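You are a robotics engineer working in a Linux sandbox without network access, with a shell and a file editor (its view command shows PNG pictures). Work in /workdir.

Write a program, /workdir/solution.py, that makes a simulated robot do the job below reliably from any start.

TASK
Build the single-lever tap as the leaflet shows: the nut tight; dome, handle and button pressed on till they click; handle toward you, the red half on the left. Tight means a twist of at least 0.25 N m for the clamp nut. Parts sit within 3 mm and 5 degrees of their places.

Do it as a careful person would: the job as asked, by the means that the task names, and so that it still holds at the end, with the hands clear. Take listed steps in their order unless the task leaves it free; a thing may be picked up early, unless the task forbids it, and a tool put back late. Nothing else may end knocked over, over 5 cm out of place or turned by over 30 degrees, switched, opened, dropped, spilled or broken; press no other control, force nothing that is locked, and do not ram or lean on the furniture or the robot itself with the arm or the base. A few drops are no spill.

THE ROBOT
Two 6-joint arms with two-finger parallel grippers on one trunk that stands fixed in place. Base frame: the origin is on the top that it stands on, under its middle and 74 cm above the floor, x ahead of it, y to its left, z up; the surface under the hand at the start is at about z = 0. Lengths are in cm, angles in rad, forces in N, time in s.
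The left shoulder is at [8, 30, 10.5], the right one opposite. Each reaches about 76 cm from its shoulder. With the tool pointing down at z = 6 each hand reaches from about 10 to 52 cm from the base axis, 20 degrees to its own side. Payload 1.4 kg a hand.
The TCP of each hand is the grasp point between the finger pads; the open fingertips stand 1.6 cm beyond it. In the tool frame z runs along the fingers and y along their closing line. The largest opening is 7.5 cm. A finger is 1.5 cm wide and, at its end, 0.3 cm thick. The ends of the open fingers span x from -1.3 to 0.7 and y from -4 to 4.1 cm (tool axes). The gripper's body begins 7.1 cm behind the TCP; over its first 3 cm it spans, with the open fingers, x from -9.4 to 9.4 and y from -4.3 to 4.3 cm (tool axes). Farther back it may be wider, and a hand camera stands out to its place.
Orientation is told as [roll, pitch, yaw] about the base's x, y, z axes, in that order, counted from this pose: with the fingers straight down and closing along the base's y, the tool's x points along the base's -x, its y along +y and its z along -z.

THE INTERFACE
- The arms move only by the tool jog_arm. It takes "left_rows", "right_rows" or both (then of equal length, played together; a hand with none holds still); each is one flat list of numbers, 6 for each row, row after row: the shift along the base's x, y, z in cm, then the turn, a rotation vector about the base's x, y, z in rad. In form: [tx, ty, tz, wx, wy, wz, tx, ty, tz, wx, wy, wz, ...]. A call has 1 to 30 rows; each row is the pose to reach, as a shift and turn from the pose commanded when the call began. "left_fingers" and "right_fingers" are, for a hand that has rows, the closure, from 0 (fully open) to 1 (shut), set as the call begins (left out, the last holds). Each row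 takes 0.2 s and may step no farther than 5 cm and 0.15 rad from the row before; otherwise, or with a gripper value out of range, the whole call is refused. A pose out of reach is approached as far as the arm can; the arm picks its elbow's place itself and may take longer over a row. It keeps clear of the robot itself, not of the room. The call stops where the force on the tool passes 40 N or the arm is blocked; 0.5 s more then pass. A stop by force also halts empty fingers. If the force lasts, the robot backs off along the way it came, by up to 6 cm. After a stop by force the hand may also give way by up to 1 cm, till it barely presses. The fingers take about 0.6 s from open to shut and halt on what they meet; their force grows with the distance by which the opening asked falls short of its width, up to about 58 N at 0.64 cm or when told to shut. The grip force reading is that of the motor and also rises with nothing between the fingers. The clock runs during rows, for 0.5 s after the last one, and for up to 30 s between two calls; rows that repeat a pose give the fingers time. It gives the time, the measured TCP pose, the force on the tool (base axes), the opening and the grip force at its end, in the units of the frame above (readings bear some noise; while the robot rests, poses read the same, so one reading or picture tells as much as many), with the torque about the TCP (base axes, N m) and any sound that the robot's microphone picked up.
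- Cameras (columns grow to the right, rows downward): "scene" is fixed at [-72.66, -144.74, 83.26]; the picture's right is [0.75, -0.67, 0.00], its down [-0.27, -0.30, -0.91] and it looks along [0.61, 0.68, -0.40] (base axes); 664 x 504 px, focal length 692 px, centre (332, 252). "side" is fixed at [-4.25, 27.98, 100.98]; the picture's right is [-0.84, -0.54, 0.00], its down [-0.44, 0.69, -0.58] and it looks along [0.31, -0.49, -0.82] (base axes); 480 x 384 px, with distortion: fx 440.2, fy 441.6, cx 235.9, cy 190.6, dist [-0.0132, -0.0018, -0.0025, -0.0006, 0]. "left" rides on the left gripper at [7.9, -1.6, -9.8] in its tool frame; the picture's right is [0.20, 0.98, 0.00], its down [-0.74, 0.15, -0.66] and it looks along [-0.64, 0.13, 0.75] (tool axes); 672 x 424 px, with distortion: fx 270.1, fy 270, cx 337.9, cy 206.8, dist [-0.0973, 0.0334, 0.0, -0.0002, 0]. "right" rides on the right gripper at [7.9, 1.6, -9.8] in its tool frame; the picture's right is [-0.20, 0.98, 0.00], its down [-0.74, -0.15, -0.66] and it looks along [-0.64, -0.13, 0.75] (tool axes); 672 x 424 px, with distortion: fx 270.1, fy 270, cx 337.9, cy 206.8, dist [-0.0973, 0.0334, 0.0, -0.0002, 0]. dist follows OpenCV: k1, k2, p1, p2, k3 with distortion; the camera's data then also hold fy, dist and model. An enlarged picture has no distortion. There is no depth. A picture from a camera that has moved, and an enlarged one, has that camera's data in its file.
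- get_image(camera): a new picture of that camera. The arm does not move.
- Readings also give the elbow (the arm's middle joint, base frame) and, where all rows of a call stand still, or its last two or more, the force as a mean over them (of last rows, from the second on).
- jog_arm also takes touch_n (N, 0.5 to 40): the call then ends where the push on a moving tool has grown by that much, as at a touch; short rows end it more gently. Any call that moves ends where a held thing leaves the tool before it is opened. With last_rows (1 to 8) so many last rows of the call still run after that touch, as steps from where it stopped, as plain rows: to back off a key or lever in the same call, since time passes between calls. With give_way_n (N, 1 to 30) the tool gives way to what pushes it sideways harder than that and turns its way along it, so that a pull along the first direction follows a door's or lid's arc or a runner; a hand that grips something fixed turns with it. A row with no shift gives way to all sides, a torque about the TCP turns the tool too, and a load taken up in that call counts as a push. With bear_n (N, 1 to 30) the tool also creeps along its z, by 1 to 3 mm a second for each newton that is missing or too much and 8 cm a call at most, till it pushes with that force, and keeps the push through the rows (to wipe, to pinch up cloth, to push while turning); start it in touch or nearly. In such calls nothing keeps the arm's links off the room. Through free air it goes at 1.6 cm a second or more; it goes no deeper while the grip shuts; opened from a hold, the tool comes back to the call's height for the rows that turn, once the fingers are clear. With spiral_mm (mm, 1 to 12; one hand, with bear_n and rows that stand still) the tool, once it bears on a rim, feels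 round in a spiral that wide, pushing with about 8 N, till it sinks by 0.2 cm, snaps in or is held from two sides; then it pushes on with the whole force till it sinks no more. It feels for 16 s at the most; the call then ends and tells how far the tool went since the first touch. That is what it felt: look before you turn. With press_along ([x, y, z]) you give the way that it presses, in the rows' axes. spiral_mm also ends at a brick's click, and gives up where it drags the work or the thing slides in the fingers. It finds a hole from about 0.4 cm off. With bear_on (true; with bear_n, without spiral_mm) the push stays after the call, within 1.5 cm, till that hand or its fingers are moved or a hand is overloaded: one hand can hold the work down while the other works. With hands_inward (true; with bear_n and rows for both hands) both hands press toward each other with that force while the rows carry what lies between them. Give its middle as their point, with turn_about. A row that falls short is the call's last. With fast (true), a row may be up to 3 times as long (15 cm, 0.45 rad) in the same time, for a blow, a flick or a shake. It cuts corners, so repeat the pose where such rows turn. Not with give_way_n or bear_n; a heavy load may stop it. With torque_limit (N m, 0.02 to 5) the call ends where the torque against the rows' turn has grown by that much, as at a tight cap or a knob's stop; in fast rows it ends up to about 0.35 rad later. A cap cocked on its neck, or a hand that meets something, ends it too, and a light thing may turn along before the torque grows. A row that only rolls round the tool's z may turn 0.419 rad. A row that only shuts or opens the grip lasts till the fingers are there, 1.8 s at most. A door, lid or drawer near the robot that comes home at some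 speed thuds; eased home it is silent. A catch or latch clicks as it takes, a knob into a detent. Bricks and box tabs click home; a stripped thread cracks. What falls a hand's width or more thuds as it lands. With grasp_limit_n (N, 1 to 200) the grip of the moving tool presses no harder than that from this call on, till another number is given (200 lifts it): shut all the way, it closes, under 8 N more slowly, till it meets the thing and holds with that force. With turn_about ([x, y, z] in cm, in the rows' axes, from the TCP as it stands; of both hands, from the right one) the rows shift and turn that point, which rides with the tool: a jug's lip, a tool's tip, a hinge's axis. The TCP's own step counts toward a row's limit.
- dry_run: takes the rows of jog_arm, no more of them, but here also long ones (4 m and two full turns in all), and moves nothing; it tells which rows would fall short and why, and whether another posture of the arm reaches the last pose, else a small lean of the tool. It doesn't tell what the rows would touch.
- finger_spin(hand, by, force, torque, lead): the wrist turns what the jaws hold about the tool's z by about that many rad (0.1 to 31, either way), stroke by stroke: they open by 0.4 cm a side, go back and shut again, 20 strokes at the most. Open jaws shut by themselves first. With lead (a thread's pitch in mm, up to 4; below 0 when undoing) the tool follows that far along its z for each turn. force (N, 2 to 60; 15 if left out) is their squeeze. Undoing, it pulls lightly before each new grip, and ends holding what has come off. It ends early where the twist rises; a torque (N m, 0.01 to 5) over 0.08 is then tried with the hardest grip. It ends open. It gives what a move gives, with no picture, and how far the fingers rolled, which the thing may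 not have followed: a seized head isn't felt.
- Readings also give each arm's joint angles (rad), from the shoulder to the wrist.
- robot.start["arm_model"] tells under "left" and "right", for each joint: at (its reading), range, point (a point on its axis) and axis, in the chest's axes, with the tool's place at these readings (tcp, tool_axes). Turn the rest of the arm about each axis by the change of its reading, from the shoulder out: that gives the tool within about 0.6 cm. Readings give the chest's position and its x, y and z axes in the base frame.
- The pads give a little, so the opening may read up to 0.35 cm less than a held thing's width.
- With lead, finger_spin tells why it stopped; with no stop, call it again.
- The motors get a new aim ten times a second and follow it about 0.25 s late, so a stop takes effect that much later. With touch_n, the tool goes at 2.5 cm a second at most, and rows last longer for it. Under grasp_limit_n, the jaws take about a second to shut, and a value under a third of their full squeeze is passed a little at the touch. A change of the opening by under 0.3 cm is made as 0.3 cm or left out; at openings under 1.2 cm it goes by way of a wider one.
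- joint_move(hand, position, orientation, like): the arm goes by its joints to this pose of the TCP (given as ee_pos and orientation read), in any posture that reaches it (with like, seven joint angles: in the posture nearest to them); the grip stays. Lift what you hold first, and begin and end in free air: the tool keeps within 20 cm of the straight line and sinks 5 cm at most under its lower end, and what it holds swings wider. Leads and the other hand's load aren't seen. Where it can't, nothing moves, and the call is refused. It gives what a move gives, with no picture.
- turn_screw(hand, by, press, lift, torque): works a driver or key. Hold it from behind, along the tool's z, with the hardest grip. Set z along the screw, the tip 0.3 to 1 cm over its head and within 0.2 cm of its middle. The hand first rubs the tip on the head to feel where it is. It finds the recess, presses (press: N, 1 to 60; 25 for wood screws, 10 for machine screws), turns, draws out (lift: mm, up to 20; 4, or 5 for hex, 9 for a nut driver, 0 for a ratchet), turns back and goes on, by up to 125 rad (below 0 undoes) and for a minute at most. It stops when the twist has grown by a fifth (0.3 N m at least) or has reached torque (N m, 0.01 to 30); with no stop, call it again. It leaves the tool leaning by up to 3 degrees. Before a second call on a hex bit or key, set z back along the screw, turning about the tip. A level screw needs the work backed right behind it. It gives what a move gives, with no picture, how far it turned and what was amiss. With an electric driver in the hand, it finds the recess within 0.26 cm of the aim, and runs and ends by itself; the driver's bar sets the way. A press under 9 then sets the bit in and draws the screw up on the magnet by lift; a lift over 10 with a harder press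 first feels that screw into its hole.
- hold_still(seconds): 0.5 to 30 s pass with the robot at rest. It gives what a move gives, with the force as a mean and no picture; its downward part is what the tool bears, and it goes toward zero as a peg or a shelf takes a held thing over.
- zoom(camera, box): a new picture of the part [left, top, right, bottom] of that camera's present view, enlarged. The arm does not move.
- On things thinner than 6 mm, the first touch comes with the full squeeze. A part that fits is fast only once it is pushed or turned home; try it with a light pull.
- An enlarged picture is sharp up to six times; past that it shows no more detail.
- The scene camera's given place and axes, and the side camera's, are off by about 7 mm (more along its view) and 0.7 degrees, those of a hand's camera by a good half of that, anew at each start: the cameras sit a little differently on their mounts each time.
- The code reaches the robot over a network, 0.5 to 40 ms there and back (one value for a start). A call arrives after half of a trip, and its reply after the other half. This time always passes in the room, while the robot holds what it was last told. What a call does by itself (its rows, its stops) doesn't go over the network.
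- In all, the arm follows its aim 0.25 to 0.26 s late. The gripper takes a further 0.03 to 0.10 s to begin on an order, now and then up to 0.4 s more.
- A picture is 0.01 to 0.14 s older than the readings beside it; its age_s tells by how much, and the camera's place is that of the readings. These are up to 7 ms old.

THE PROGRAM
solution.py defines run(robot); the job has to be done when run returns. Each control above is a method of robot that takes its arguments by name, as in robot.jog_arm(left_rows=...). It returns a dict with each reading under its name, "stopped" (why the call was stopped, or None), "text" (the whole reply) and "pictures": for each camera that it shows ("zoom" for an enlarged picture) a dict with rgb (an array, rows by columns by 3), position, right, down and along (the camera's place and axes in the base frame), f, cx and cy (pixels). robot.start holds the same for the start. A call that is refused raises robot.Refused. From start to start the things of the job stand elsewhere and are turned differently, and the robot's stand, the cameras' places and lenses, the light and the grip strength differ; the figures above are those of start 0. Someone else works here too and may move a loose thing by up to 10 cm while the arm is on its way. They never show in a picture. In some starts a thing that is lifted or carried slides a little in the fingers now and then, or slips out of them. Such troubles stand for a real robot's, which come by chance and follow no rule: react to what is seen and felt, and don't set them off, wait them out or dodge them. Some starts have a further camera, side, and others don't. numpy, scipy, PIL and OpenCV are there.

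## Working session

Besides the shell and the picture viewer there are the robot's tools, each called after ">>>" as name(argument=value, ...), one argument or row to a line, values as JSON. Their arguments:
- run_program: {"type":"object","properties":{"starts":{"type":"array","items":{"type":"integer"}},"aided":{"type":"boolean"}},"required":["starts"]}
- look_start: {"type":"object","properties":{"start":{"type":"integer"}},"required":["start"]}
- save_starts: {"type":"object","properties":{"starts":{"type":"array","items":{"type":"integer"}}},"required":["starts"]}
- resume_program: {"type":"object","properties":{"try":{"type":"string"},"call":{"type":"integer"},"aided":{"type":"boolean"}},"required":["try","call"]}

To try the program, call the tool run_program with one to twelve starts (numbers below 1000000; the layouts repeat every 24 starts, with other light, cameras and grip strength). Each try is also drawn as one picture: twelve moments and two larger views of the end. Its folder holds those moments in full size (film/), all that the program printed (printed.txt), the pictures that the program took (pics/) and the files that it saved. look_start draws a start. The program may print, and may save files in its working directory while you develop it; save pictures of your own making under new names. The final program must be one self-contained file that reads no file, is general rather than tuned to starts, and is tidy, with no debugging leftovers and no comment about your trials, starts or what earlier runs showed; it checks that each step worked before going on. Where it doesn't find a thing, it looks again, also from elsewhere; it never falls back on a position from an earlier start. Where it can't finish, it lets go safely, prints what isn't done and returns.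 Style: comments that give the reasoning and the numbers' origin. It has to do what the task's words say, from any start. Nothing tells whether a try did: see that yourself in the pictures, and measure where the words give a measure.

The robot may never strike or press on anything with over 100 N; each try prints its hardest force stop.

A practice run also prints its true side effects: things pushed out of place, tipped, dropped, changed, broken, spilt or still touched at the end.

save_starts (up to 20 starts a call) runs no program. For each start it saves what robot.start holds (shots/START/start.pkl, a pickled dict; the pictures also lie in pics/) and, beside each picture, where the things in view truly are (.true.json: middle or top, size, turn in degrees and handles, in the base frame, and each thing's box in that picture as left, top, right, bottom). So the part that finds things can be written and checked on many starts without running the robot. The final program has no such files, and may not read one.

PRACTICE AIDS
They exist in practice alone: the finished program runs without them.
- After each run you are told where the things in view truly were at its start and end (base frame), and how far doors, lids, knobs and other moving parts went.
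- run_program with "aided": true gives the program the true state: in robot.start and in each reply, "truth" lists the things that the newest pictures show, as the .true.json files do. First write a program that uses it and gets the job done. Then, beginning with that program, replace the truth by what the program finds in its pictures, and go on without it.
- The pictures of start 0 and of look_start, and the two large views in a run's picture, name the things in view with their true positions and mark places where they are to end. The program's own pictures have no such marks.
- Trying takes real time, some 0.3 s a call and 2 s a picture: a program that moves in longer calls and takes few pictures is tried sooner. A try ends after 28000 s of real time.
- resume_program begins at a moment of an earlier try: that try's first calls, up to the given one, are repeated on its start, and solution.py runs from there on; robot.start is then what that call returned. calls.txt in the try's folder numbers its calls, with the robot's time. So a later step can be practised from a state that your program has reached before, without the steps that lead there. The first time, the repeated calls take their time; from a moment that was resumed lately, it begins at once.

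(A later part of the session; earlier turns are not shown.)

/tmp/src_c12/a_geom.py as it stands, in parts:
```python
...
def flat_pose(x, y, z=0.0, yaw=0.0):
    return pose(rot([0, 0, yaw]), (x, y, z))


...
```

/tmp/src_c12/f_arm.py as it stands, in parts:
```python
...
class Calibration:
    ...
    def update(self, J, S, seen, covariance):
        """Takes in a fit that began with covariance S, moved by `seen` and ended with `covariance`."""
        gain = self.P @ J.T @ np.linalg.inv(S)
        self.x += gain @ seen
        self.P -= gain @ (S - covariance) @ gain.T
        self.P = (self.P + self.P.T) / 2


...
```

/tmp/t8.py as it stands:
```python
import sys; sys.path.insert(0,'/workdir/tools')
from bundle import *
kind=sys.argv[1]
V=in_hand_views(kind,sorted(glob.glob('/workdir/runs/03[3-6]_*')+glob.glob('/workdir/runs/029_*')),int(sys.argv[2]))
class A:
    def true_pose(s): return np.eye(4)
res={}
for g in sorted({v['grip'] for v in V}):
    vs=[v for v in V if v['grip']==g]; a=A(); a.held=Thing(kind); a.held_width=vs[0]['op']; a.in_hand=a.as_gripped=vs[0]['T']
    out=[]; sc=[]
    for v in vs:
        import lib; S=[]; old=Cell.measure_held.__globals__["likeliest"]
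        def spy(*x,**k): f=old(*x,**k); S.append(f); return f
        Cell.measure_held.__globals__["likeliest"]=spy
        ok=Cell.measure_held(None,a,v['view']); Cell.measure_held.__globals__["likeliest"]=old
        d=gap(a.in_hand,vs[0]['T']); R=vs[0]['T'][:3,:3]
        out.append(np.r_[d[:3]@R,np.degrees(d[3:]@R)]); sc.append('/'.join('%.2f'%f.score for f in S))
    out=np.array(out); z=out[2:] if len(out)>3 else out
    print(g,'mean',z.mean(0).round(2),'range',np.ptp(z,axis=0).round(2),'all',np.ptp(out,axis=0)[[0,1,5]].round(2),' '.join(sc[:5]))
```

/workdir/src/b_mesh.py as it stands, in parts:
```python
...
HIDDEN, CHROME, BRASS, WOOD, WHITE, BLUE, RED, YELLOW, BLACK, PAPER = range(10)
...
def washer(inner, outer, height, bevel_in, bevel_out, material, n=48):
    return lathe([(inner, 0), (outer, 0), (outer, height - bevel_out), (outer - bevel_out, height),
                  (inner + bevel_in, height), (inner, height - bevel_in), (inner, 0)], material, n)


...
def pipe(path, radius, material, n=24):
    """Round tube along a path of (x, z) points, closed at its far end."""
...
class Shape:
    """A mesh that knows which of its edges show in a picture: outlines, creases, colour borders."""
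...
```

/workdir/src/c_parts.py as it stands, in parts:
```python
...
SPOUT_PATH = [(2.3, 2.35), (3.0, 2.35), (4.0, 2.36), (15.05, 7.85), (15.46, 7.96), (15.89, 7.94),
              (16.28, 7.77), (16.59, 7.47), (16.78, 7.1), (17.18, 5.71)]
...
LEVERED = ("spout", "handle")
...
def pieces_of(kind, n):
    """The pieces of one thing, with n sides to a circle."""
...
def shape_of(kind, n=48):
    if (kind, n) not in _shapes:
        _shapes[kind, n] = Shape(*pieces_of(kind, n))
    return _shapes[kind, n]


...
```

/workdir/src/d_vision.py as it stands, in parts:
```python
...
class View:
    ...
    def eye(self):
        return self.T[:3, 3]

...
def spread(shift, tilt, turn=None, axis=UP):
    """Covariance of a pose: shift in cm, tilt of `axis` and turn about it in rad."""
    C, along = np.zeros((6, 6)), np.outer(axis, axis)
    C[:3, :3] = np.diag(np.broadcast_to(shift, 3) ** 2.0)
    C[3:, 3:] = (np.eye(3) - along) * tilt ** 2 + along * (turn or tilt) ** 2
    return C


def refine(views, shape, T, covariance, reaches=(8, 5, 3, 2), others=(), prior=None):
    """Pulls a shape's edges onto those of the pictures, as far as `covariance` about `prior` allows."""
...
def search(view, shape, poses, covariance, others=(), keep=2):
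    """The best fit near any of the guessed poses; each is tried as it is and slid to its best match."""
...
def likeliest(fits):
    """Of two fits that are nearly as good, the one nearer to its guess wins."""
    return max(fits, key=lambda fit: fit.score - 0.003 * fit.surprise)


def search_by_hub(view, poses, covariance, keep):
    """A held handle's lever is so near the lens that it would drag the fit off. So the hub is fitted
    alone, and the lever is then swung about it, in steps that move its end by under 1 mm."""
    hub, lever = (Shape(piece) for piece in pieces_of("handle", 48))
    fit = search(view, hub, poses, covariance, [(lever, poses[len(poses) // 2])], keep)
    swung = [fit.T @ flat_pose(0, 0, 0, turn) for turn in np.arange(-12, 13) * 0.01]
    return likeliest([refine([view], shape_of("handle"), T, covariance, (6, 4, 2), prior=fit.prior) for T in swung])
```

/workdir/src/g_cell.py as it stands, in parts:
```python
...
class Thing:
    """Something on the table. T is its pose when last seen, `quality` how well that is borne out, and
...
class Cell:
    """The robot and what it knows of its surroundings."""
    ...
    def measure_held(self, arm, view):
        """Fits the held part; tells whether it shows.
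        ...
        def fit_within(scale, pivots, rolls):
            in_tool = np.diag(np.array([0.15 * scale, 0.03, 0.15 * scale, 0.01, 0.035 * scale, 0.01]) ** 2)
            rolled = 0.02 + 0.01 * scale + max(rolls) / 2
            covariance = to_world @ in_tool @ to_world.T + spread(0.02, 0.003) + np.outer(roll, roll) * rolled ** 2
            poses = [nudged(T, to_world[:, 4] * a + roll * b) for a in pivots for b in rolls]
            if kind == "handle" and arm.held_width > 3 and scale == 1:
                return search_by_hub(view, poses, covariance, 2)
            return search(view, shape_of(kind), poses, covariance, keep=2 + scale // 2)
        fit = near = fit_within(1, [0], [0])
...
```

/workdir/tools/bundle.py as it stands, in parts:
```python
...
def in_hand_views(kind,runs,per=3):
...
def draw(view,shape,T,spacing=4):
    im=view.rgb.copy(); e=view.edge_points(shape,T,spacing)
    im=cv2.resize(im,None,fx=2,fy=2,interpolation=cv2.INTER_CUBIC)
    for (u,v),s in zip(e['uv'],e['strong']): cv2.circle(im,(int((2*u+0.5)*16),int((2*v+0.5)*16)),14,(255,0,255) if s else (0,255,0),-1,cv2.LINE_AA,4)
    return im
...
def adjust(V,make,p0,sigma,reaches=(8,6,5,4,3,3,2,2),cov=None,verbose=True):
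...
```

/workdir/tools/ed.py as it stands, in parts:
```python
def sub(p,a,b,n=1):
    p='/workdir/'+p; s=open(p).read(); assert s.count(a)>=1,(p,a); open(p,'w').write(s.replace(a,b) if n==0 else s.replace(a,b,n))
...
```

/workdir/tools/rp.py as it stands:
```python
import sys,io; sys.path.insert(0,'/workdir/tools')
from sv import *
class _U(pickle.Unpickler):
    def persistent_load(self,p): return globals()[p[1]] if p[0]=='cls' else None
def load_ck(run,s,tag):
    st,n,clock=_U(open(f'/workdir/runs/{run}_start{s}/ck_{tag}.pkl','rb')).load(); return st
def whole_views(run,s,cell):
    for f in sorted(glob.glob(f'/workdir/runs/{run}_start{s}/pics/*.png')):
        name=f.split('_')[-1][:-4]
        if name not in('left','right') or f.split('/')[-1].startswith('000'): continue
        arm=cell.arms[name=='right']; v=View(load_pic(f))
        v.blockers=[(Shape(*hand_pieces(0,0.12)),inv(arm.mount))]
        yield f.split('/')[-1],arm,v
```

```bash
cd /workdir && python - <<'E'
s=open('/tmp/t8.py').read()
s=s.replace("V=in_hand_views(kind,sorted(glob.glob('/workdir/runs/03[3-6]_*')+glob.glob('/workdir/runs/029_*')),int(sys.argv[2]))\n","")
s=s.replace("for g in sorted({v['grip'] for v in V}):\n    vs=[v for v in V if v['grip']==g];","def groups():\n    for d in sorted(glob.glob('/workdir/runs/03[3-6]_*')+glob.glob('/workdir/runs/029_*')):\n        V=in_hand_views(kind,[d],int(sys.argv[2]))\n        for g in sorted({v['grip'] for v in V}): yield g,[v for v in V if v['grip']==g]\nfor g,vs in groups():\n    pass;")
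open('tools/inhand.py','w').write(s)
E
python tools/inhand.py spout 10 | cut -c1-175; for k in dome cart button nut; do echo $k; cut -c1-150 /tmp/o_$k.txt | head -0; done
```

```text
029_25_111 mean [ 0.06 -0.05  0.01  0.56  0.5  -0.26] range [0.01 0.01 0.   0.05 0.08 0.14] all [0.03 0.03 0.49] 0.75/0.75 0.92 0.82 0.80 0.82
029_26_116 mean [-0.04  0.04  0.01  0.44  0.43 -0.07] range [0.02 0.01 0.   0.04 0.2  0.03] all [0.02 0.01 0.03] 0.84 0.88
029_26_140 mean [-0.03 -0.03  0.01 -1.71  2.29  3.52] range [0.25 0.12 0.11 1.58 4.26 7.73] all [0.25 0.12 7.73] 0.98 0.95 0.92 0.89 0.80
029_27_121 mean [-0.01 -0.02 -0.02  0.38  0.52  0.14] range [0.01 0.   0.   0.23 0.2  0.08] all [0.01 0.   0.08] 0.86 0.91
029_27_146 mean [-0.01  0.05  0.26 -0.29  0.79 -0.48] range [0.01 0.   0.03 0.29 0.02 0.06] all [0.07 0.08 1.47] 0.91 0.93 0.85 0.88 0.88
029_29_106 mean [-0.03  0.06 -0.06  1.02 -0.   -0.24] range [0.   0.02 0.02 0.51 0.19 0.36] all [0.   0.02 0.36] 0.81 0.81
029_29_130 mean [-0.06  0.16  0.06 -0.34  0.2  -0.52] range [0.   0.03 0.01 0.25 0.28 0.49] all [0.   0.03 0.49] 0.75 0.74/0.44
029_29_159 mean [ 0.   -0.04 -0.06  0.04  0.06  0.08] range [0.02 0.01 0.01 0.1  0.07 0.05] all [0.02 0.01 0.05] 0.77 0.73/0.75
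029_29_184 mean [-0.14  0.06 -0.03 -1.21  0.86 -2.23] range [0.16 0.2  0.19 1.58 1.27 3.43] all [0.16 0.2  3.43] 0.83 0.59/0.80
029_29_210 mean [ 0.   -0.03 -0.07 -0.3  -0.14 -0.49] range [0.07 0.12 0.1  1.   1.29 0.96] all [0.07 0.12 0.96] 0.52/0.47/0.47 0.72/0.61
029_29_235 mean [ 0.03 -0.07 -0.09 -0.77 -0.65  0.08] range [0.06 0.13 0.09 0.35 0.47 0.37] all [0.06 0.13 0.37] 0.61/0.31 0.53/0.38/0.46
029_29_262 mean [ 0.   -0.1  -0.07  0.06  0.37  0.05] range [0.   0.   0.01 0.08 0.02 0.1 ] all [0.  0.  0.1] 0.74/0.54 0.71/0.71
029_29_288 mean [-0.01 -0.06 -0.04  0.16  0.43  0.05] range [0.01 0.01 0.   0.13 0.05 0.  ] all [0.01 0.01 0.  ] 0.79 0.77
029_29_311 mean [ 0.01 -0.06 -0.05 -0.02  0.11  0.05] range [0.04 0.   0.   0.03 0.07 0.07] all [0.04 0.   0.07] 0.72/0.32 0.71/0.75
029_29_335 mean [ 0.05  0.17  0.11 -1.48  3.44 -7.65] range [0.02 0.01 0.03 0.15 0.53 0.66] all [0.02 0.01 0.66] 0.68/0.90 0.65/0.52
029_29_363 mean [-0.01 -0.04 -0.05 -0.06  0.2   0.03] range [0.01 0.   0.02 0.18 0.19 0.11] all [0.01 0.   0.11] 0.76 0.78
029_29_389 mean [ 0.06 -0.15 -0.16 -1.09 -1.11  0.5 ] range [0.06 0.09 0.07 0.55 0.75 0.69] all [0.06 0.09 0.69] 0.69/0.34 0.75
029_29_415 mean [-0.04 -0.08 -0.08 -0.82  2.22 -5.12] range [ 0.11  0.05  0.05  2.29  4.4  10.3 ] all [ 0.11  0.05 10.3 ] 0.78 0.71/0.76
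029_29_438 mean [ 0.03 -0.03 -0.07 -0.04 -0.24 -0.24] range [0.19 0.39 0.2  0.34 2.25 3.29] all [0.19 0.39 3.29] 0.65/0.36 0.76
029_30_108 mean [-0.02  0.07  0.07  0.35 -0.22 -0.03] range [0.01 0.01 0.04 0.25 0.32 0.01] all [0.01 0.01 0.01] 0.84 0.93
029_30_132 mean [-0.21 -0.02  0.21 -1.04  5.89 -0.68] range [0.01 0.   0.01 0.01 0.13 0.1 ] all [0.25 0.1  1.32] 0.84 0.66/0.68 0.69/0.80 0.80
029_33_119 mean [-0.35 -0.3  -1.85 -5.84  7.18  0.33] range [0. 0. 0. 0. 0. 0.] all [0. 0. 0.] 0.40/0.80 0.31/0.47/0.43 0.27/0.35/0.40 0.25/0.37/0.34 0.27/0.38/0.36
029_34_126 mean [ 0.06  0.09 -0.2  -5.22  0.06 -1.94] range [0.08 0.02 0.16 8.47 0.63 2.17] all [0.08 0.02 2.17] 0.84 0.65/0.91
029_34_156 mean [-0.03  0.    0.49  4.51  7.82 -0.78] range [0.   0.   0.   0.   0.01 0.07] all [0.2  0.13 0.89] 0.72/0.71 0.64/0.75 0.82 0.80 0.82
029_37_116 mean [ 0.09 -0.06 -0.01  0.   -0.   -0.09] range [0.01 0.   0.   0.02 0.1  0.33] all [0.01 0.01 0.54] 0.86 0.86 0.78 0.78
029_42_132 mean [ 0.05  0.01 -0.03  0.14 -0.6   0.66] range [0.   0.01 0.01 0.09 0.16 0.49] all [0.   0.01 0.49] 0.86 0.83
029_42_157 mean [-0.11  0.06  0.17  0.07 -0.3  -0.1 ] range [0.   0.   0.01 0.03 0.05 0.11] all [0.02 0.02 0.23] 0.91 0.88 0.99 0.98
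036_35_124 mean [-0.02 -0.   -0.06 -0.18 -0.25 -0.22] range [0.01 0.02 0.02 0.06 0.05 1.04] all [0.01 0.02 1.04] 0.80 0.81
036_35_152 mean [ 0.15  0.04  0.06  0.14  0.23 -1.81] range [0.01 0.   0.02 0.01 0.1  0.02] all [0.04 0.02 0.65] 0.86 0.82 0.79 0.81
036_35_98 mean [ 0.01 -0.   -0.11  0.4   0.46  0.63] range [0.03 0.01 0.02 0.05 0.31 0.06] all [0.03 0.01 0.06] 0.84 0.90
036_36_131 mean [  0.03   0.85   0.23   6.69   3.23 -10.02] range [ 0.38  2.63  0.54  9.22  3.92 15.5 ] all [ 0.38  2.63 15.5 ] 0.42/0.69 0.64/0.75
036_36_156 mean [ 0.06  0.01 -0.01 -0.26 -0.1   0.3 ] range [0.01 0.   0.   0.   0.1  0.11] all [0.01 0.   0.44] 0.84 0.84 0.78 0.76 0.76
036_38_206 mean [-0.58 -1.26 -0.34 -5.96 -0.07  3.54] range [0.01 0.01 0.03 0.24 0.16 0.27] all [0.01 0.01 0.27] 0.65/0.92 0.78
036_38_237 mean [ 0.12 -0.33 -0.21  0.23 -0.12  0.52] range [0.03 0.17 0.06 0.99 0.98 0.19] all [0.03 0.17 0.19] 0.63/0.67 0.66/0.70
036_38_289 mean [ 0.   -0.04 -0.09 -0.42 -0.14  0.07] range [0.01 0.04 0.05 0.25 0.25 0.17] all [0.01 0.04 0.17] 0.91 0.86
036_38_316 mean [ 0.05 -0.04  0.06 -0.85 -0.16 -0.1 ] range [0.   0.   0.   0.01 0.04 0.03] all [0.03 0.03 0.1 ] 0.85 0.86 0.83 0.85 0.84
036_39_119 mean [ 0.11  0.04 -0.06  0.75 -0.68 -0.33] range [0.   0.01 0.01 0.13 0.02 0.15] all [0.   0.01 0.15] 0.87 0.81
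036_39_146 mean [-0.06 -0.1   0.01 -0.04  3.66  6.97] range [0.01 0.02 0.01 0.23 0.26 0.72] all [0.01 0.02 0.72] 0.68/0.74 0.77
036_39_174 mean [-0.19 -0.03 -0.07 -0.97  4.78 -0.64] range [0.   0.   0.01 0.04 0.05 0.02] all [0.26 0.08 0.69] 0.85 0.84 0.82 0.81
036_40_137 mean [ 0.09 -0.04  0.1   0.68  0.47 -0.24] range [0.03 0.03 0.02 0.34 0.37 0.6 ] all [0.03 0.03 1.16] 0.79 0.80 0.81 0.78 0.81
036_43_100 mean [ 0.06 -0.02  0.08 -0.13 -0.46  0.23] range [0.   0.   0.01 0.05 0.07 0.23] all [0.04 0.01 0.68] 0.72/0.73 0.79 0.78 0.77
036_44_108 mean [ 0.11  0.11  0.04  0.34 -0.28  1.17] range [0.01 0.01 0.03 0.27 0.23 0.32] all [0.06 0.05 1.89] 0.93 0.94 0.89 0.89 0.89
036_45_119 mean [ 0.1  -0.06 -0.2   0.82  0.39 -3.26] range [0.1  0.07 0.39 0.77 1.7  9.64] all [0.13 0.08 9.64] 0.78 0.69/0.71 0.79 0.81 0.62/0.62
036_46_104 mean [ 0.11 -0.13 -0.24 -0.68  0.2  -0.4 ] range [0.01 0.02 0.01 0.19 0.08 0.03] all [0.01 0.02 0.03] 0.84 0.94
036_46_133 mean [-0.16 -0.09  0.04  0.16  0.51  0.07] range [0.02 0.01 0.01 0.3  0.06 0.27] all [0.12 0.07 0.65] 0.94 0.90 0.85 0.86 0.88
036_47_150 mean [ 0.19 -0.19  0.19 -1.69 -1.24 -9.19] range [0.11 0.08 0.03 1.08 1.45 0.53] all [0.11 0.09 9.61] 0.77 0.81 0.65/0.71 0.74/0.55 0.72/0.69
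036_53_125 mean [-0.04  0.03 -0.07  0.6  -0.02 -0.58] range [0.   0.   0.   0.1  0.04 0.11] all [0.   0.   0.11] 0.71/0.45 0.81
036_53_151 mean [-0.08  0.36  0.2   0.02  3.62 -6.9 ] range [ 0.02  0.22  0.18  0.55  5.29 10.52] all [ 0.02  0.22 10.52] 0.66/0.70 0.66/0.72
036_53_175 mean [0.01 0.01 0.   0.4  0.28 0.09] range [0.02 0.   0.01 0.06 0.17 1.06] all [0.04 0.01 1.06] 0.82 0.79 0.71/0.72 0.74/0.71 0.72/0.72
dome
cart
button
nut
```

```bash
cd /workdir && cat > /tmp/t9.py <<'E'
import sys; sys.path.insert(0,'/workdir/tools')
from bundle import *
class A:
    def true_pose(s): return np.eye(4)
V=[]
for d in sorted(glob.glob('/workdir/runs/03[3-6]_*')+glob.glob('/workdir/runs/029_*')):
    if '029_start29' in d: continue
    for v in in_hand_views('spout',[d],3):
        a=A(); a.held=Thing('spout'); a.held_width=v['op']; a.in_hand=a.as_gripped=v['T']
        if Cell.measure_held(None,a,v['view']):
            f=refine([v['view']],shape_of('spout'),a.in_hand,spread(.1,.02),(2,))
            v['view']._responses=None
            if f.score>0.68: v['T']=f.T; v['s0']=f.score; V.append(v)
print(len(V),np.mean([v['s0'] for v in V]))
def make(p,n=48):
    P=np.array(SPOUT_PATH); 
    P[:3,1]+=p['z0']; P[2,0]+=p['x1']; P[3:,0]+=p['x2']; P[3:,1]+=p['z2']; P[-1]+=(p['x3'],p['z3'])
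    return [washer(p['ri'],p['ro'],p['h'],p['bi'],p['bo'],CHROME,n),pipe(P,p['r'],CHROME,n//2)]
p0=dict(ri=2.17,ro=2.75,h=4.76,bi=.1,bo=.05,r=1.05,z0=0,x1=0,x2=0,z2=0,x3=0,z3=0)
sg={k:0.1 for k in p0}; sg.update(ro=0.001)
p=adjust(V,make,p0,sg,(8,8,6,6,5,4,4,3,3,2,2),cov=np.diag(np.array([0.2,0.1,0.2,0.03,0.03,0.03])**2))
shape=Shape(*make(p))
W=sorted([v for v in V if v['view'].f>450],key=lambda v:v['score'])[:6]
print([(v['name'],round(v['score'],2)) for v in W])
ims=[cv2.resize(draw(v['view'],shape,v['T']),(900,566),interpolation=cv2.INTER_AREA) for v in W]
cv2.imwrite('/tmp/m.png',np.vstack([np.hstack(ims[k:k+2]) for k in (0,2,4)])[...,::-1])
E
time python /tmp/t9.py
```

```text
85 0.8380624589732819
8 score 0.804 ri=2.167 ro=2.750 h=4.750 bi=0.105 bo=0.045 r=1.056 z0=-0.057 x1=-0.116 x2=-0.039 z2=-0.039 x3=0.004 z3=-0.031
8 score 0.816 ri=2.167 ro=2.750 h=4.748 bi=0.106 bo=0.042 r=1.057 z0=-0.079 x1=-0.168 x2=-0.052 z2=-0.045 x3=0.005 z3=-0.035
6 score 0.829 ri=2.164 ro=2.750 h=4.750 bi=0.110 bo=0.044 r=1.058 z0=-0.087 x1=-0.192 x2=-0.055 z2=-0.045 x3=0.005 z3=-0.038
6 score 0.831 ri=2.163 ro=2.750 h=4.751 bi=0.112 bo=0.045 r=1.058 z0=-0.093 x1=-0.206 x2=-0.054 z2=-0.047 x3=0.002 z3=-0.035
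5 score 0.841 ri=2.158 ro=2.750 h=4.752 bi=0.116 bo=0.048 r=1.059 z0=-0.093 x1=-0.215 x2=-0.042 z2=-0.030 x3=0.001 z3=-0.027
4 score 0.843 ri=2.155 ro=2.750 h=4.753 bi=0.118 bo=0.051 r=1.059 z0=-0.091 x1=-0.214 x2=-0.041 z2=-0.024 x3=-0.002 z3=-0.016
4 score 0.843 ri=2.154 ro=2.750 h=4.753 bi=0.119 bo=0.052 r=1.059 z0=-0.092 x1=-0.216 x2=-0.041 z2=-0.022 x3=-0.004 z3=-0.012
3 score 0.844 ri=2.153 ro=2.750 h=4.753 bi=0.120 bo=0.052 r=1.060 z0=-0.089 x1=-0.210 x2=-0.038 z2=-0.018 x3=-0.004 z3=-0.014
3 score 0.843 ri=2.152 ro=2.750 h=4.753 bi=0.121 bo=0.052 r=1.060 z0=-0.088 x1=-0.204 x2=-0.037 z2=-0.019 x3=-0.005 z3=-0.013
2 score 0.844 ri=2.151 ro=2.750 h=4.753 bi=0.122 bo=0.052 r=1.061 z0=-0.084 x1=-0.193 x2=-0.037 z2=-0.019 x3=-0.006 z3=-0.012
2 score 0.843 ri=2.151 ro=2.750 h=4.752 bi=0.122 bo=0.052 r=1.061 z0=-0.081 x1=-0.184 x2=-0.034 z2=-0.020 x3=-0.005 z3=-0.012
sd ri=0.003 ro=0.001 h=0.006 bi=0.004 bo=0.002 r=0.002 z0=0.012 x1=0.017 x2=0.066 z2=0.041 x3=0.027 z3=0.050
[('036_47_158', np.float64(0.7)), ('036_53_183', np.float64(0.75)), ('036_43_108', np.float64(0.78)), ('036_36_164', np.float64(0.79)), ('036_35_160', np.float64(0.79)), ('029_37_123', np.float64(0.82))]
real	0m49.067s
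user	0m47.137s
sys	0m1.462s
```

View /tmp/m.png

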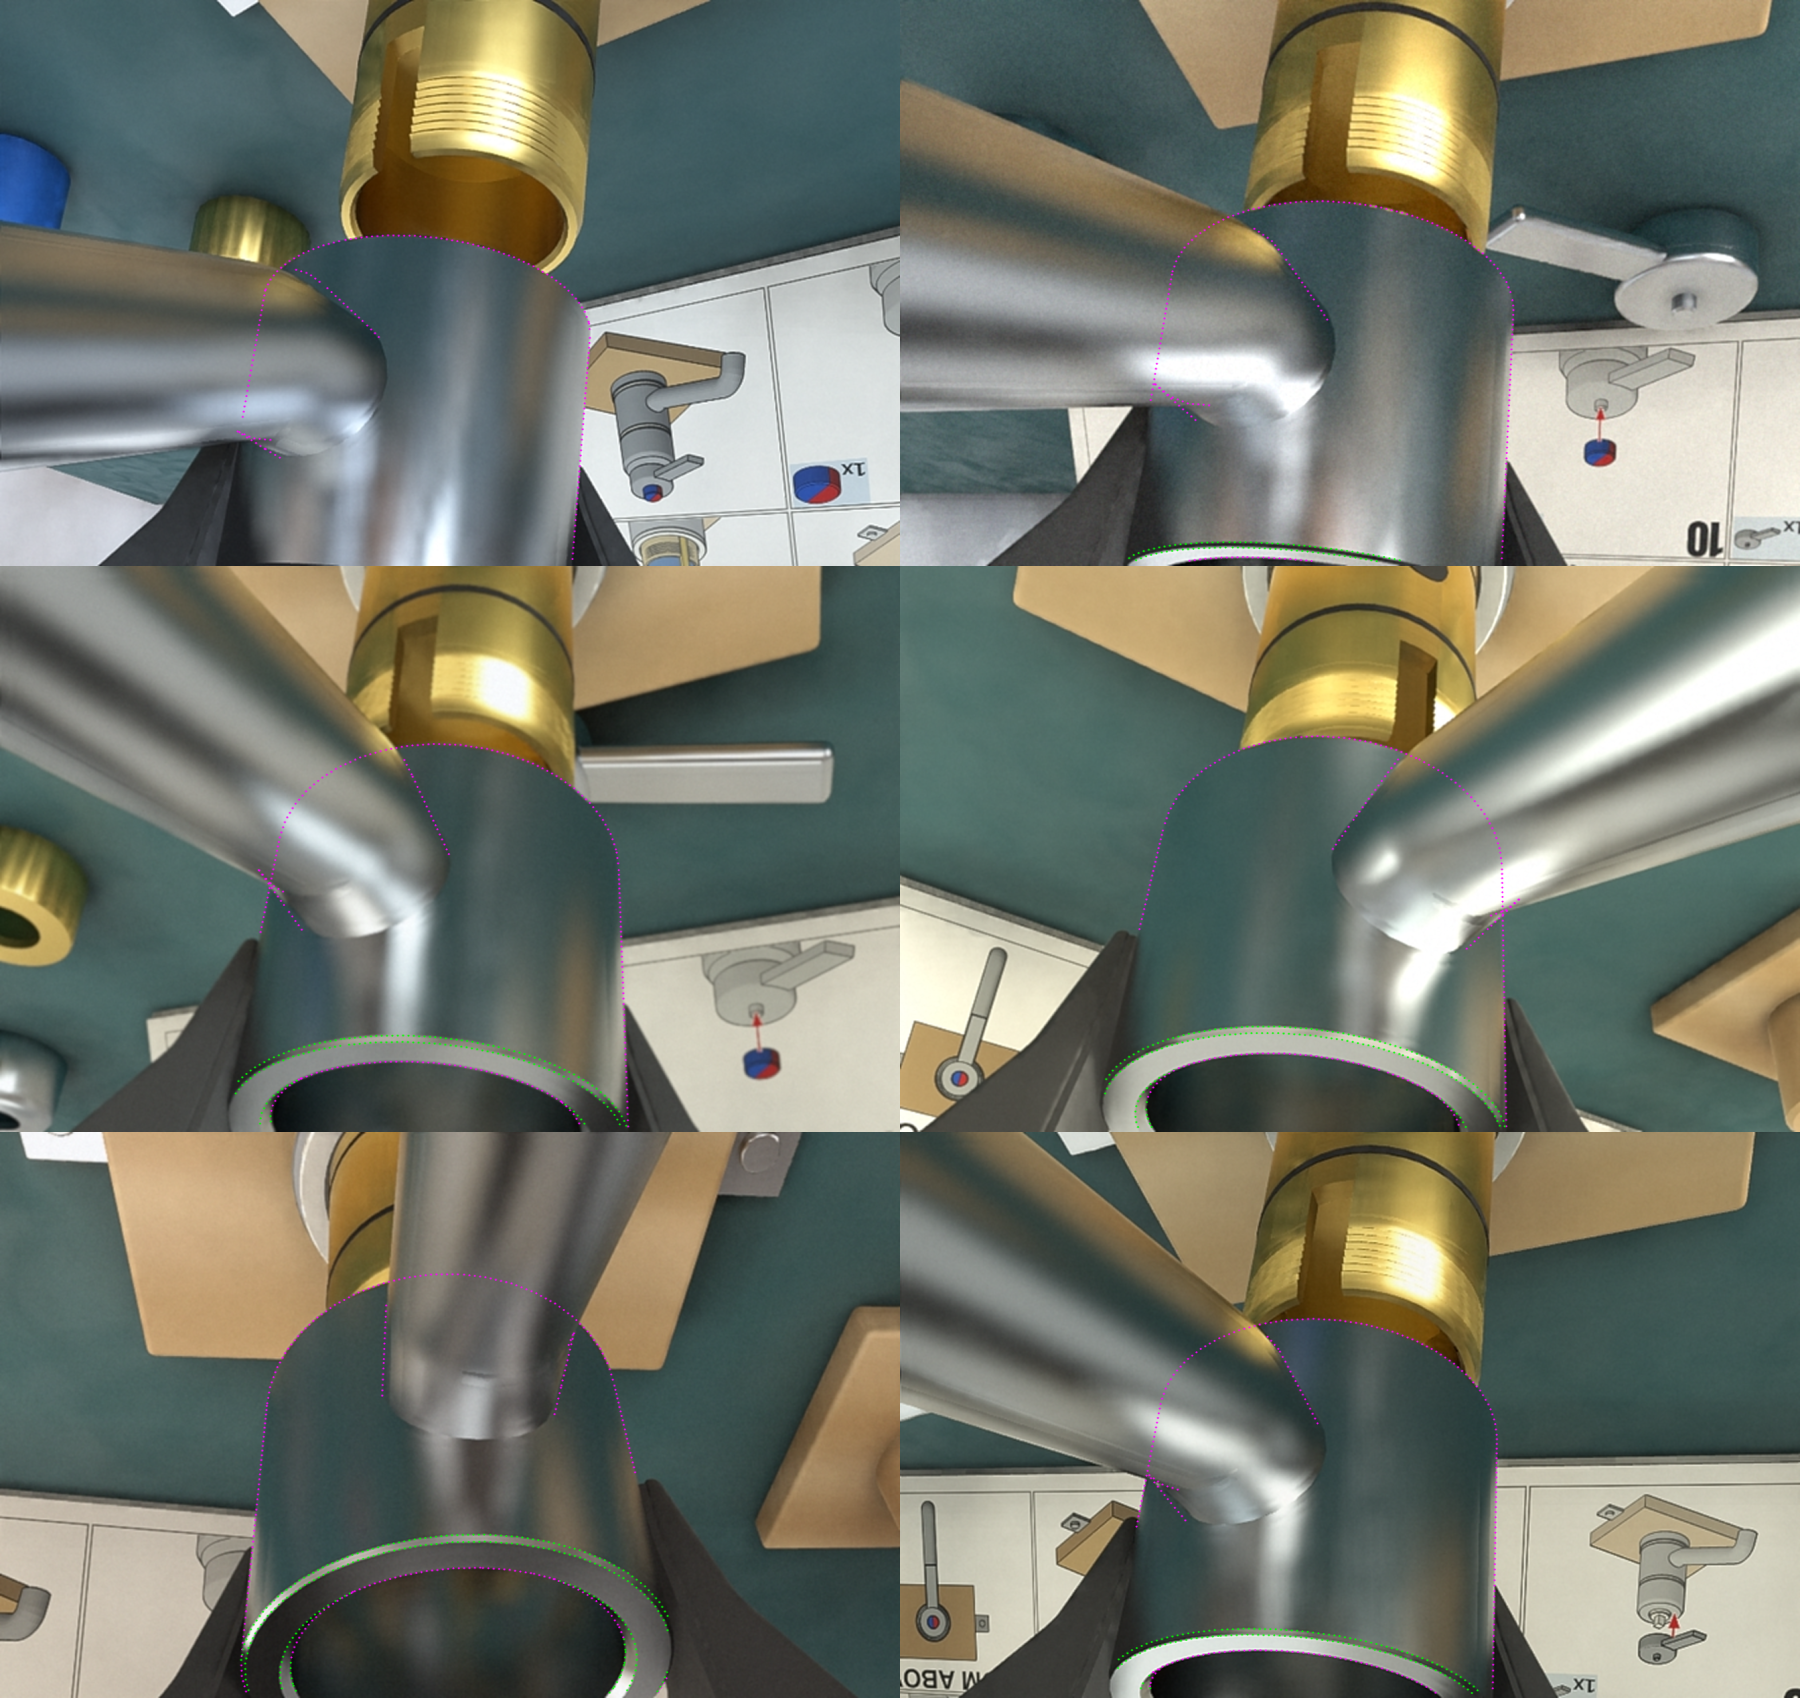

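```bash
cd /workdir && grep -n "SPOUT_PATH\|TUBE_AXES" src/*.py && sed -n 1,45p src/e_space.py && grep -n "def look_in_hand" -A22 src/k_handle.py
```

```text
src/c_parts.py:5:SPOUT_PATH = [(2.3, 2.35), (3.0, 2.35), (4.0, 2.36), (15.05, 7.85), (15.46, 7.96), (15.89, 7.94),
src/c_parts.py:26:        return [washer(2.17, 2.75, 4.76, 0.1, 0.05, CHROME, n), pipe(SPOUT_PATH, 1.05, CHROME, n // 2)]
src/e_space.py:18:TUBE = [(x, 0, z) for x, z in (SPOUT_PATH[k] for k in (1, 2, 3, 6, 9))]
src/e_space.py:20:TUBE_AXES = rot([0, -0.46, 0])
src/g_cell.py:129:        roll = to_world[:, 3:] @ arm.as_gripped[:3, :3] @ (TUBE_AXES[:, 0] if by_tube else UP)
src/h_plan.py:98:                R = TUBE_AXES @ rot([about, 0, 0]) @ tool_pose(UP, heading, lean)[:3, :3]
# ----------------------------------------------------------------- free space
# A solid is (pose, half sizes, whether it is round about its z, radius of a skin round it).
def cuboid(lo, hi, T=np.eye(4)):
    return T @ pose(p=np.add(lo, hi) / 2), np.subtract(hi, lo) / 2, False, 0.0


def drum(r, z0, z1):
    return pose(p=(0, 0, (z0 + z1) / 2)), np.array([r, 1e3, (z1 - z0) / 2]), True, 0.0


def capsule(a, b, r):
    z = unit(np.subtract(b, a))
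    x = unit(np.cross(z, [0.3, 0.5, 0.8]))
    T = pose(np.stack([x, np.cross(z, x), z], 1), np.add(a, b) / 2)
    return T, np.array([0, 0, norm(np.subtract(b, a)) / 2]), False, r


TUBE = [(x, 0, z) for x, z in (SPOUT_PATH[k] for k in (1, 2, 3, 6, 9))]
# The tube's straight part rises by 0.46 rad.
TUBE_AXES = rot([0, -0.46, 0])
SOLIDS = {
    "base ring": [drum(2.9, 0, 1.1)],
    "glide ring": [drum(2.76, 0, 0.4)],
    "spout": [drum(2.75, 0, 4.76)] + [capsule(a, b, 1.05) for a, b in zip(TUBE, TUBE[1:])],
    "cartridge": [drum(1.75, 0, 3.4), drum(1.2, 0, 4.6), drum(0.64, 0, 6.0),
                  cuboid((1.6, -0.25, 0.2), (2.01, 0.25, 3.27))],
    "nut": [drum(2.4, 0, 2.6)],
    "dome": [drum(2.75, 0, 3.63)],
    "handle": [drum(2.25, 0, 1.98), drum(0.4, 0, 2.57), cuboid((1.5, -0.87, -0.34), (8.69, 0.87, 0.34), LEVER)],
    "button": [drum(1, 0, 1)],
    "tap": [cuboid((-5.5, -7, 0), (5.5, 7, BOARD_TOP)), cuboid((-1.3, -9.4, 0), (1.3, 9.4, 0.6)),
            drum(2.1, 0, BODY_TOP)],
    "peg board": [cuboid((-4, -4.5, 0), (18, 4.5, 1.2)), drum(1.9, 0, 5.8)],
    "ribbed board": [cuboid((-8.5, -3.5, 0), (8.5, 3.5, 0.8))]
    + [cuboid((x - 0.4, -3.3, 0), (x + 0.4, 3.3, 1.6)) for x in (-5.7, -3.3, 3.3, 5.7)],
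    # The sheet with 1 cm to spare, and the stand behind it.
    "leaflet": [cuboid((-3, -22, 0), (1, 22, 30.7), SHEET), cuboid((-20, -22, 0), (-6, 22, 13))],
}


def solids_at(kind, T):
    return [(T @ A, *rest) for A, *rest in SOLIDS[kind]]


class Space:
188:def look_in_hand(cell, arm):
189-    shape = shape_of(arm.held.kind)
190-    cell.measure_held(arm, arm.look(apply(arm.held_pose, shape.middle), shape.radius + 1.5))
191-
192-
193-def lift(cell, arm):
194-    """Raises the held part. It may slide in the fingers, so it is its own rise that counts."""
195-    spout = arm.held.kind == "spout"
196-    arm.set_load(SPOUT_WEIGHT * spout)
197-    # The spout has to come off its peg.
198-    goal = arm.held_pose[2, 3] + HOVER + 1.5 * spout
199-    for _ in range(3):
200-        if goal - arm.held_pose[2, 3] > 0.8:
201-            arm.steady(over(arm, arm.true_pose(), goal - arm.held_pose[2, 3]))
202-            arm.take_up_load()
203-            look_in_hand(cell, arm)
204-
205-
206-def let_go(cell, arm, on_tap=None):
207-    """Opens the hand and draws it up. The part is left on the table, or at the pose `on_tap`."""
208-    arm.set_load(0.0)
209-    thing, tool = arm.held, arm.true_pose()
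210-    arm.set_opening(arm.held_width + LETTING_GO + 0.15)
```

```bash
cd /workdir && python - <<'E'
import sys; sys.path.insert(0,'tools')
from ed import *
sub('src/c_parts.py','''SPOUT_PATH = [(2.3, 2.35), (3.0, 2.35), (4.0, 2.36), (15.05, 7.85), (15.46, 7.96), (15.89, 7.94),
              (16.28, 7.77), (16.59, 7.47), (16.78, 7.1), (17.18, 5.71)]''','''# The tube's straight part is cut into lengths, so that those before a lens show while the rest lies behind it.
SPOUT_PATH = [(2.3, 2.35), (3.0, 2.35), *np.linspace((4.0, 2.36), (15.05, 7.85), 7), (15.46, 7.96), (15.89, 7.94),
              (16.28, 7.77), (16.59, 7.47), (16.78, 7.1), (17.18, 5.71)]''')
sub('src/e_space.py','for k in (1, 2, 3, 6, 9))]','for k in (1, 2, -7, -4, -1))]')
sub('src/d_vision.py','''def search_by_hub(view, poses, covariance, keep):
    """A held handle's lever is so near the lens that it would drag the fit off. So the hub is fitted
    alone, and the lever is then swung about it, in steps that move its end by under 1 mm."""
    hub, lever = (Shape(piece) for piece in pieces_of("handle", 48))
    fit = search(view, hub, poses, covariance, [(lever, poses[len(poses) // 2])], keep)
    swung = [fit.T @ flat_pose(0, 0, 0, turn) for turn in np.arange(-12, 13) * 0.01]
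    return likeliest([refine([view], shape_of("handle"), T, covariance, (6, 4, 2), prior=fit.prior) for T in swung])
''','''def search_by_hub(view, kind, T, covariance):
    """A lever or tube may pass so near the lens that it would drag the fit off. So the hub is fitted
    alone, and the rest is then swung about it, in steps that move it by under 1 mm."""
    hub, rest = (Shape(piece) for piece in pieces_of(kind, 48))
    start = search(view, hub, [T], covariance, [(rest, T)]).T
    swung = [start @ flat_pose(0, 0, 0, turn) for turn in np.arange(-12, 13) * 0.01]
    return likeliest([refine([view], shape_of(kind), A, covariance, (6, 4, 2), prior=T) for A in swung])
''')
sub('src/g_cell.py','''            if kind == "handle" and arm.held_width > 3 and scale == 1:
                return search_by_hub(view, poses, covariance, 2)
''','''            if kind in LEVERED and arm.held_width > 3 and scale == 1:
                return search_by_hub(view, kind, T, covariance)
''')
s=open('/tmp/t9.py').read()
s=s.replace("P[:3,1]+=p['z0']; P[2,0]+=p['x1']; P[3:,0]+=p['x2']; P[3:,1]+=p['z2']; P[-1]+=(p['x3'],p['z3'])","P[:3,1]+=p['z0']; P[2,0]+=p['x1']; P[8:,0]+=p['x2']; P[8:,1]+=p['z2']; P[-1]+=(p['x3'],p['z3']); P[2:9]=np.linspace(P[2],P[8],7)")
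open('/tmp/t9.py','w').write(s)
E
time python /tmp/t9.py
```

```text
86 0.8716350711308005
8 score 0.834 ri=2.166 ro=2.750 h=4.755 bi=0.106 bo=0.045 r=1.052 z0=-0.063 x1=-0.094 x2=0.013 z2=-0.087 x3=0.036 z3=0.001
8 score 0.850 ri=2.165 ro=2.750 h=4.754 bi=0.109 bo=0.043 r=1.053 z0=-0.091 x1=-0.142 x2=0.021 z2=-0.112 x3=0.061 z3=0.011
6 score 0.860 ri=2.162 ro=2.750 h=4.754 bi=0.113 bo=0.045 r=1.054 z0=-0.105 x1=-0.169 x2=0.020 z2=-0.118 x3=0.087 z3=0.009
6 score 0.865 ri=2.160 ro=2.750 h=4.754 bi=0.114 bo=0.047 r=1.054 z0=-0.111 x1=-0.183 x2=0.022 z2=-0.118 x3=0.102 z3=0.005
5 score 0.877 ri=2.156 ro=2.750 h=4.754 bi=0.118 bo=0.049 r=1.054 z0=-0.113 x1=-0.192 x2=0.022 z2=-0.108 x3=0.100 z3=0.013
4 score 0.879 ri=2.154 ro=2.750 h=4.753 bi=0.119 bo=0.051 r=1.054 z0=-0.112 x1=-0.194 x2=0.018 z2=-0.101 x3=0.100 z3=0.012
4 score 0.879 ri=2.153 ro=2.750 h=4.753 bi=0.120 bo=0.052 r=1.054 z0=-0.113 x1=-0.196 x2=0.020 z2=-0.098 x3=0.101 z3=0.013
3 score 0.881 ri=2.151 ro=2.750 h=4.753 bi=0.121 bo=0.053 r=1.054 z0=-0.112 x1=-0.194 x2=0.020 z2=-0.095 x3=0.101 z3=0.016
3 score 0.880 ri=2.151 ro=2.750 h=4.753 bi=0.122 bo=0.053 r=1.054 z0=-0.111 x1=-0.193 x2=0.017 z2=-0.095 x3=0.102 z3=0.014
2 score 0.882 ri=2.150 ro=2.750 h=4.753 bi=0.122 bo=0.053 r=1.054 z0=-0.108 x1=-0.187 x2=0.016 z2=-0.091 x3=0.102 z3=0.015
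2 score 0.882 ri=2.150 ro=2.750 h=4.753 bi=0.122 bo=0.053 r=1.054 z0=-0.107 x1=-0.184 x2=0.015 z2=-0.090 x3=0.101 z3=0.019
sd ri=0.003 ro=0.001 h=0.006 bi=0.004 bo=0.002 r=0.002 z0=0.009 x1=0.013 x2=0.062 z2=0.036 x3=0.032 z3=0.058
[('029_25_118', np.float64(0.85)), ('029_30_139', np.float64(0.86)), ('029_27_153', np.float64(0.86)), ('036_47_158', np.float64(0.88)), ('036_35_160', np.float64(0.89)), ('036_45_127', np.float64(0.89))]
real	1m22.450s
user	1m18.837s
sys	0m2.100s
```

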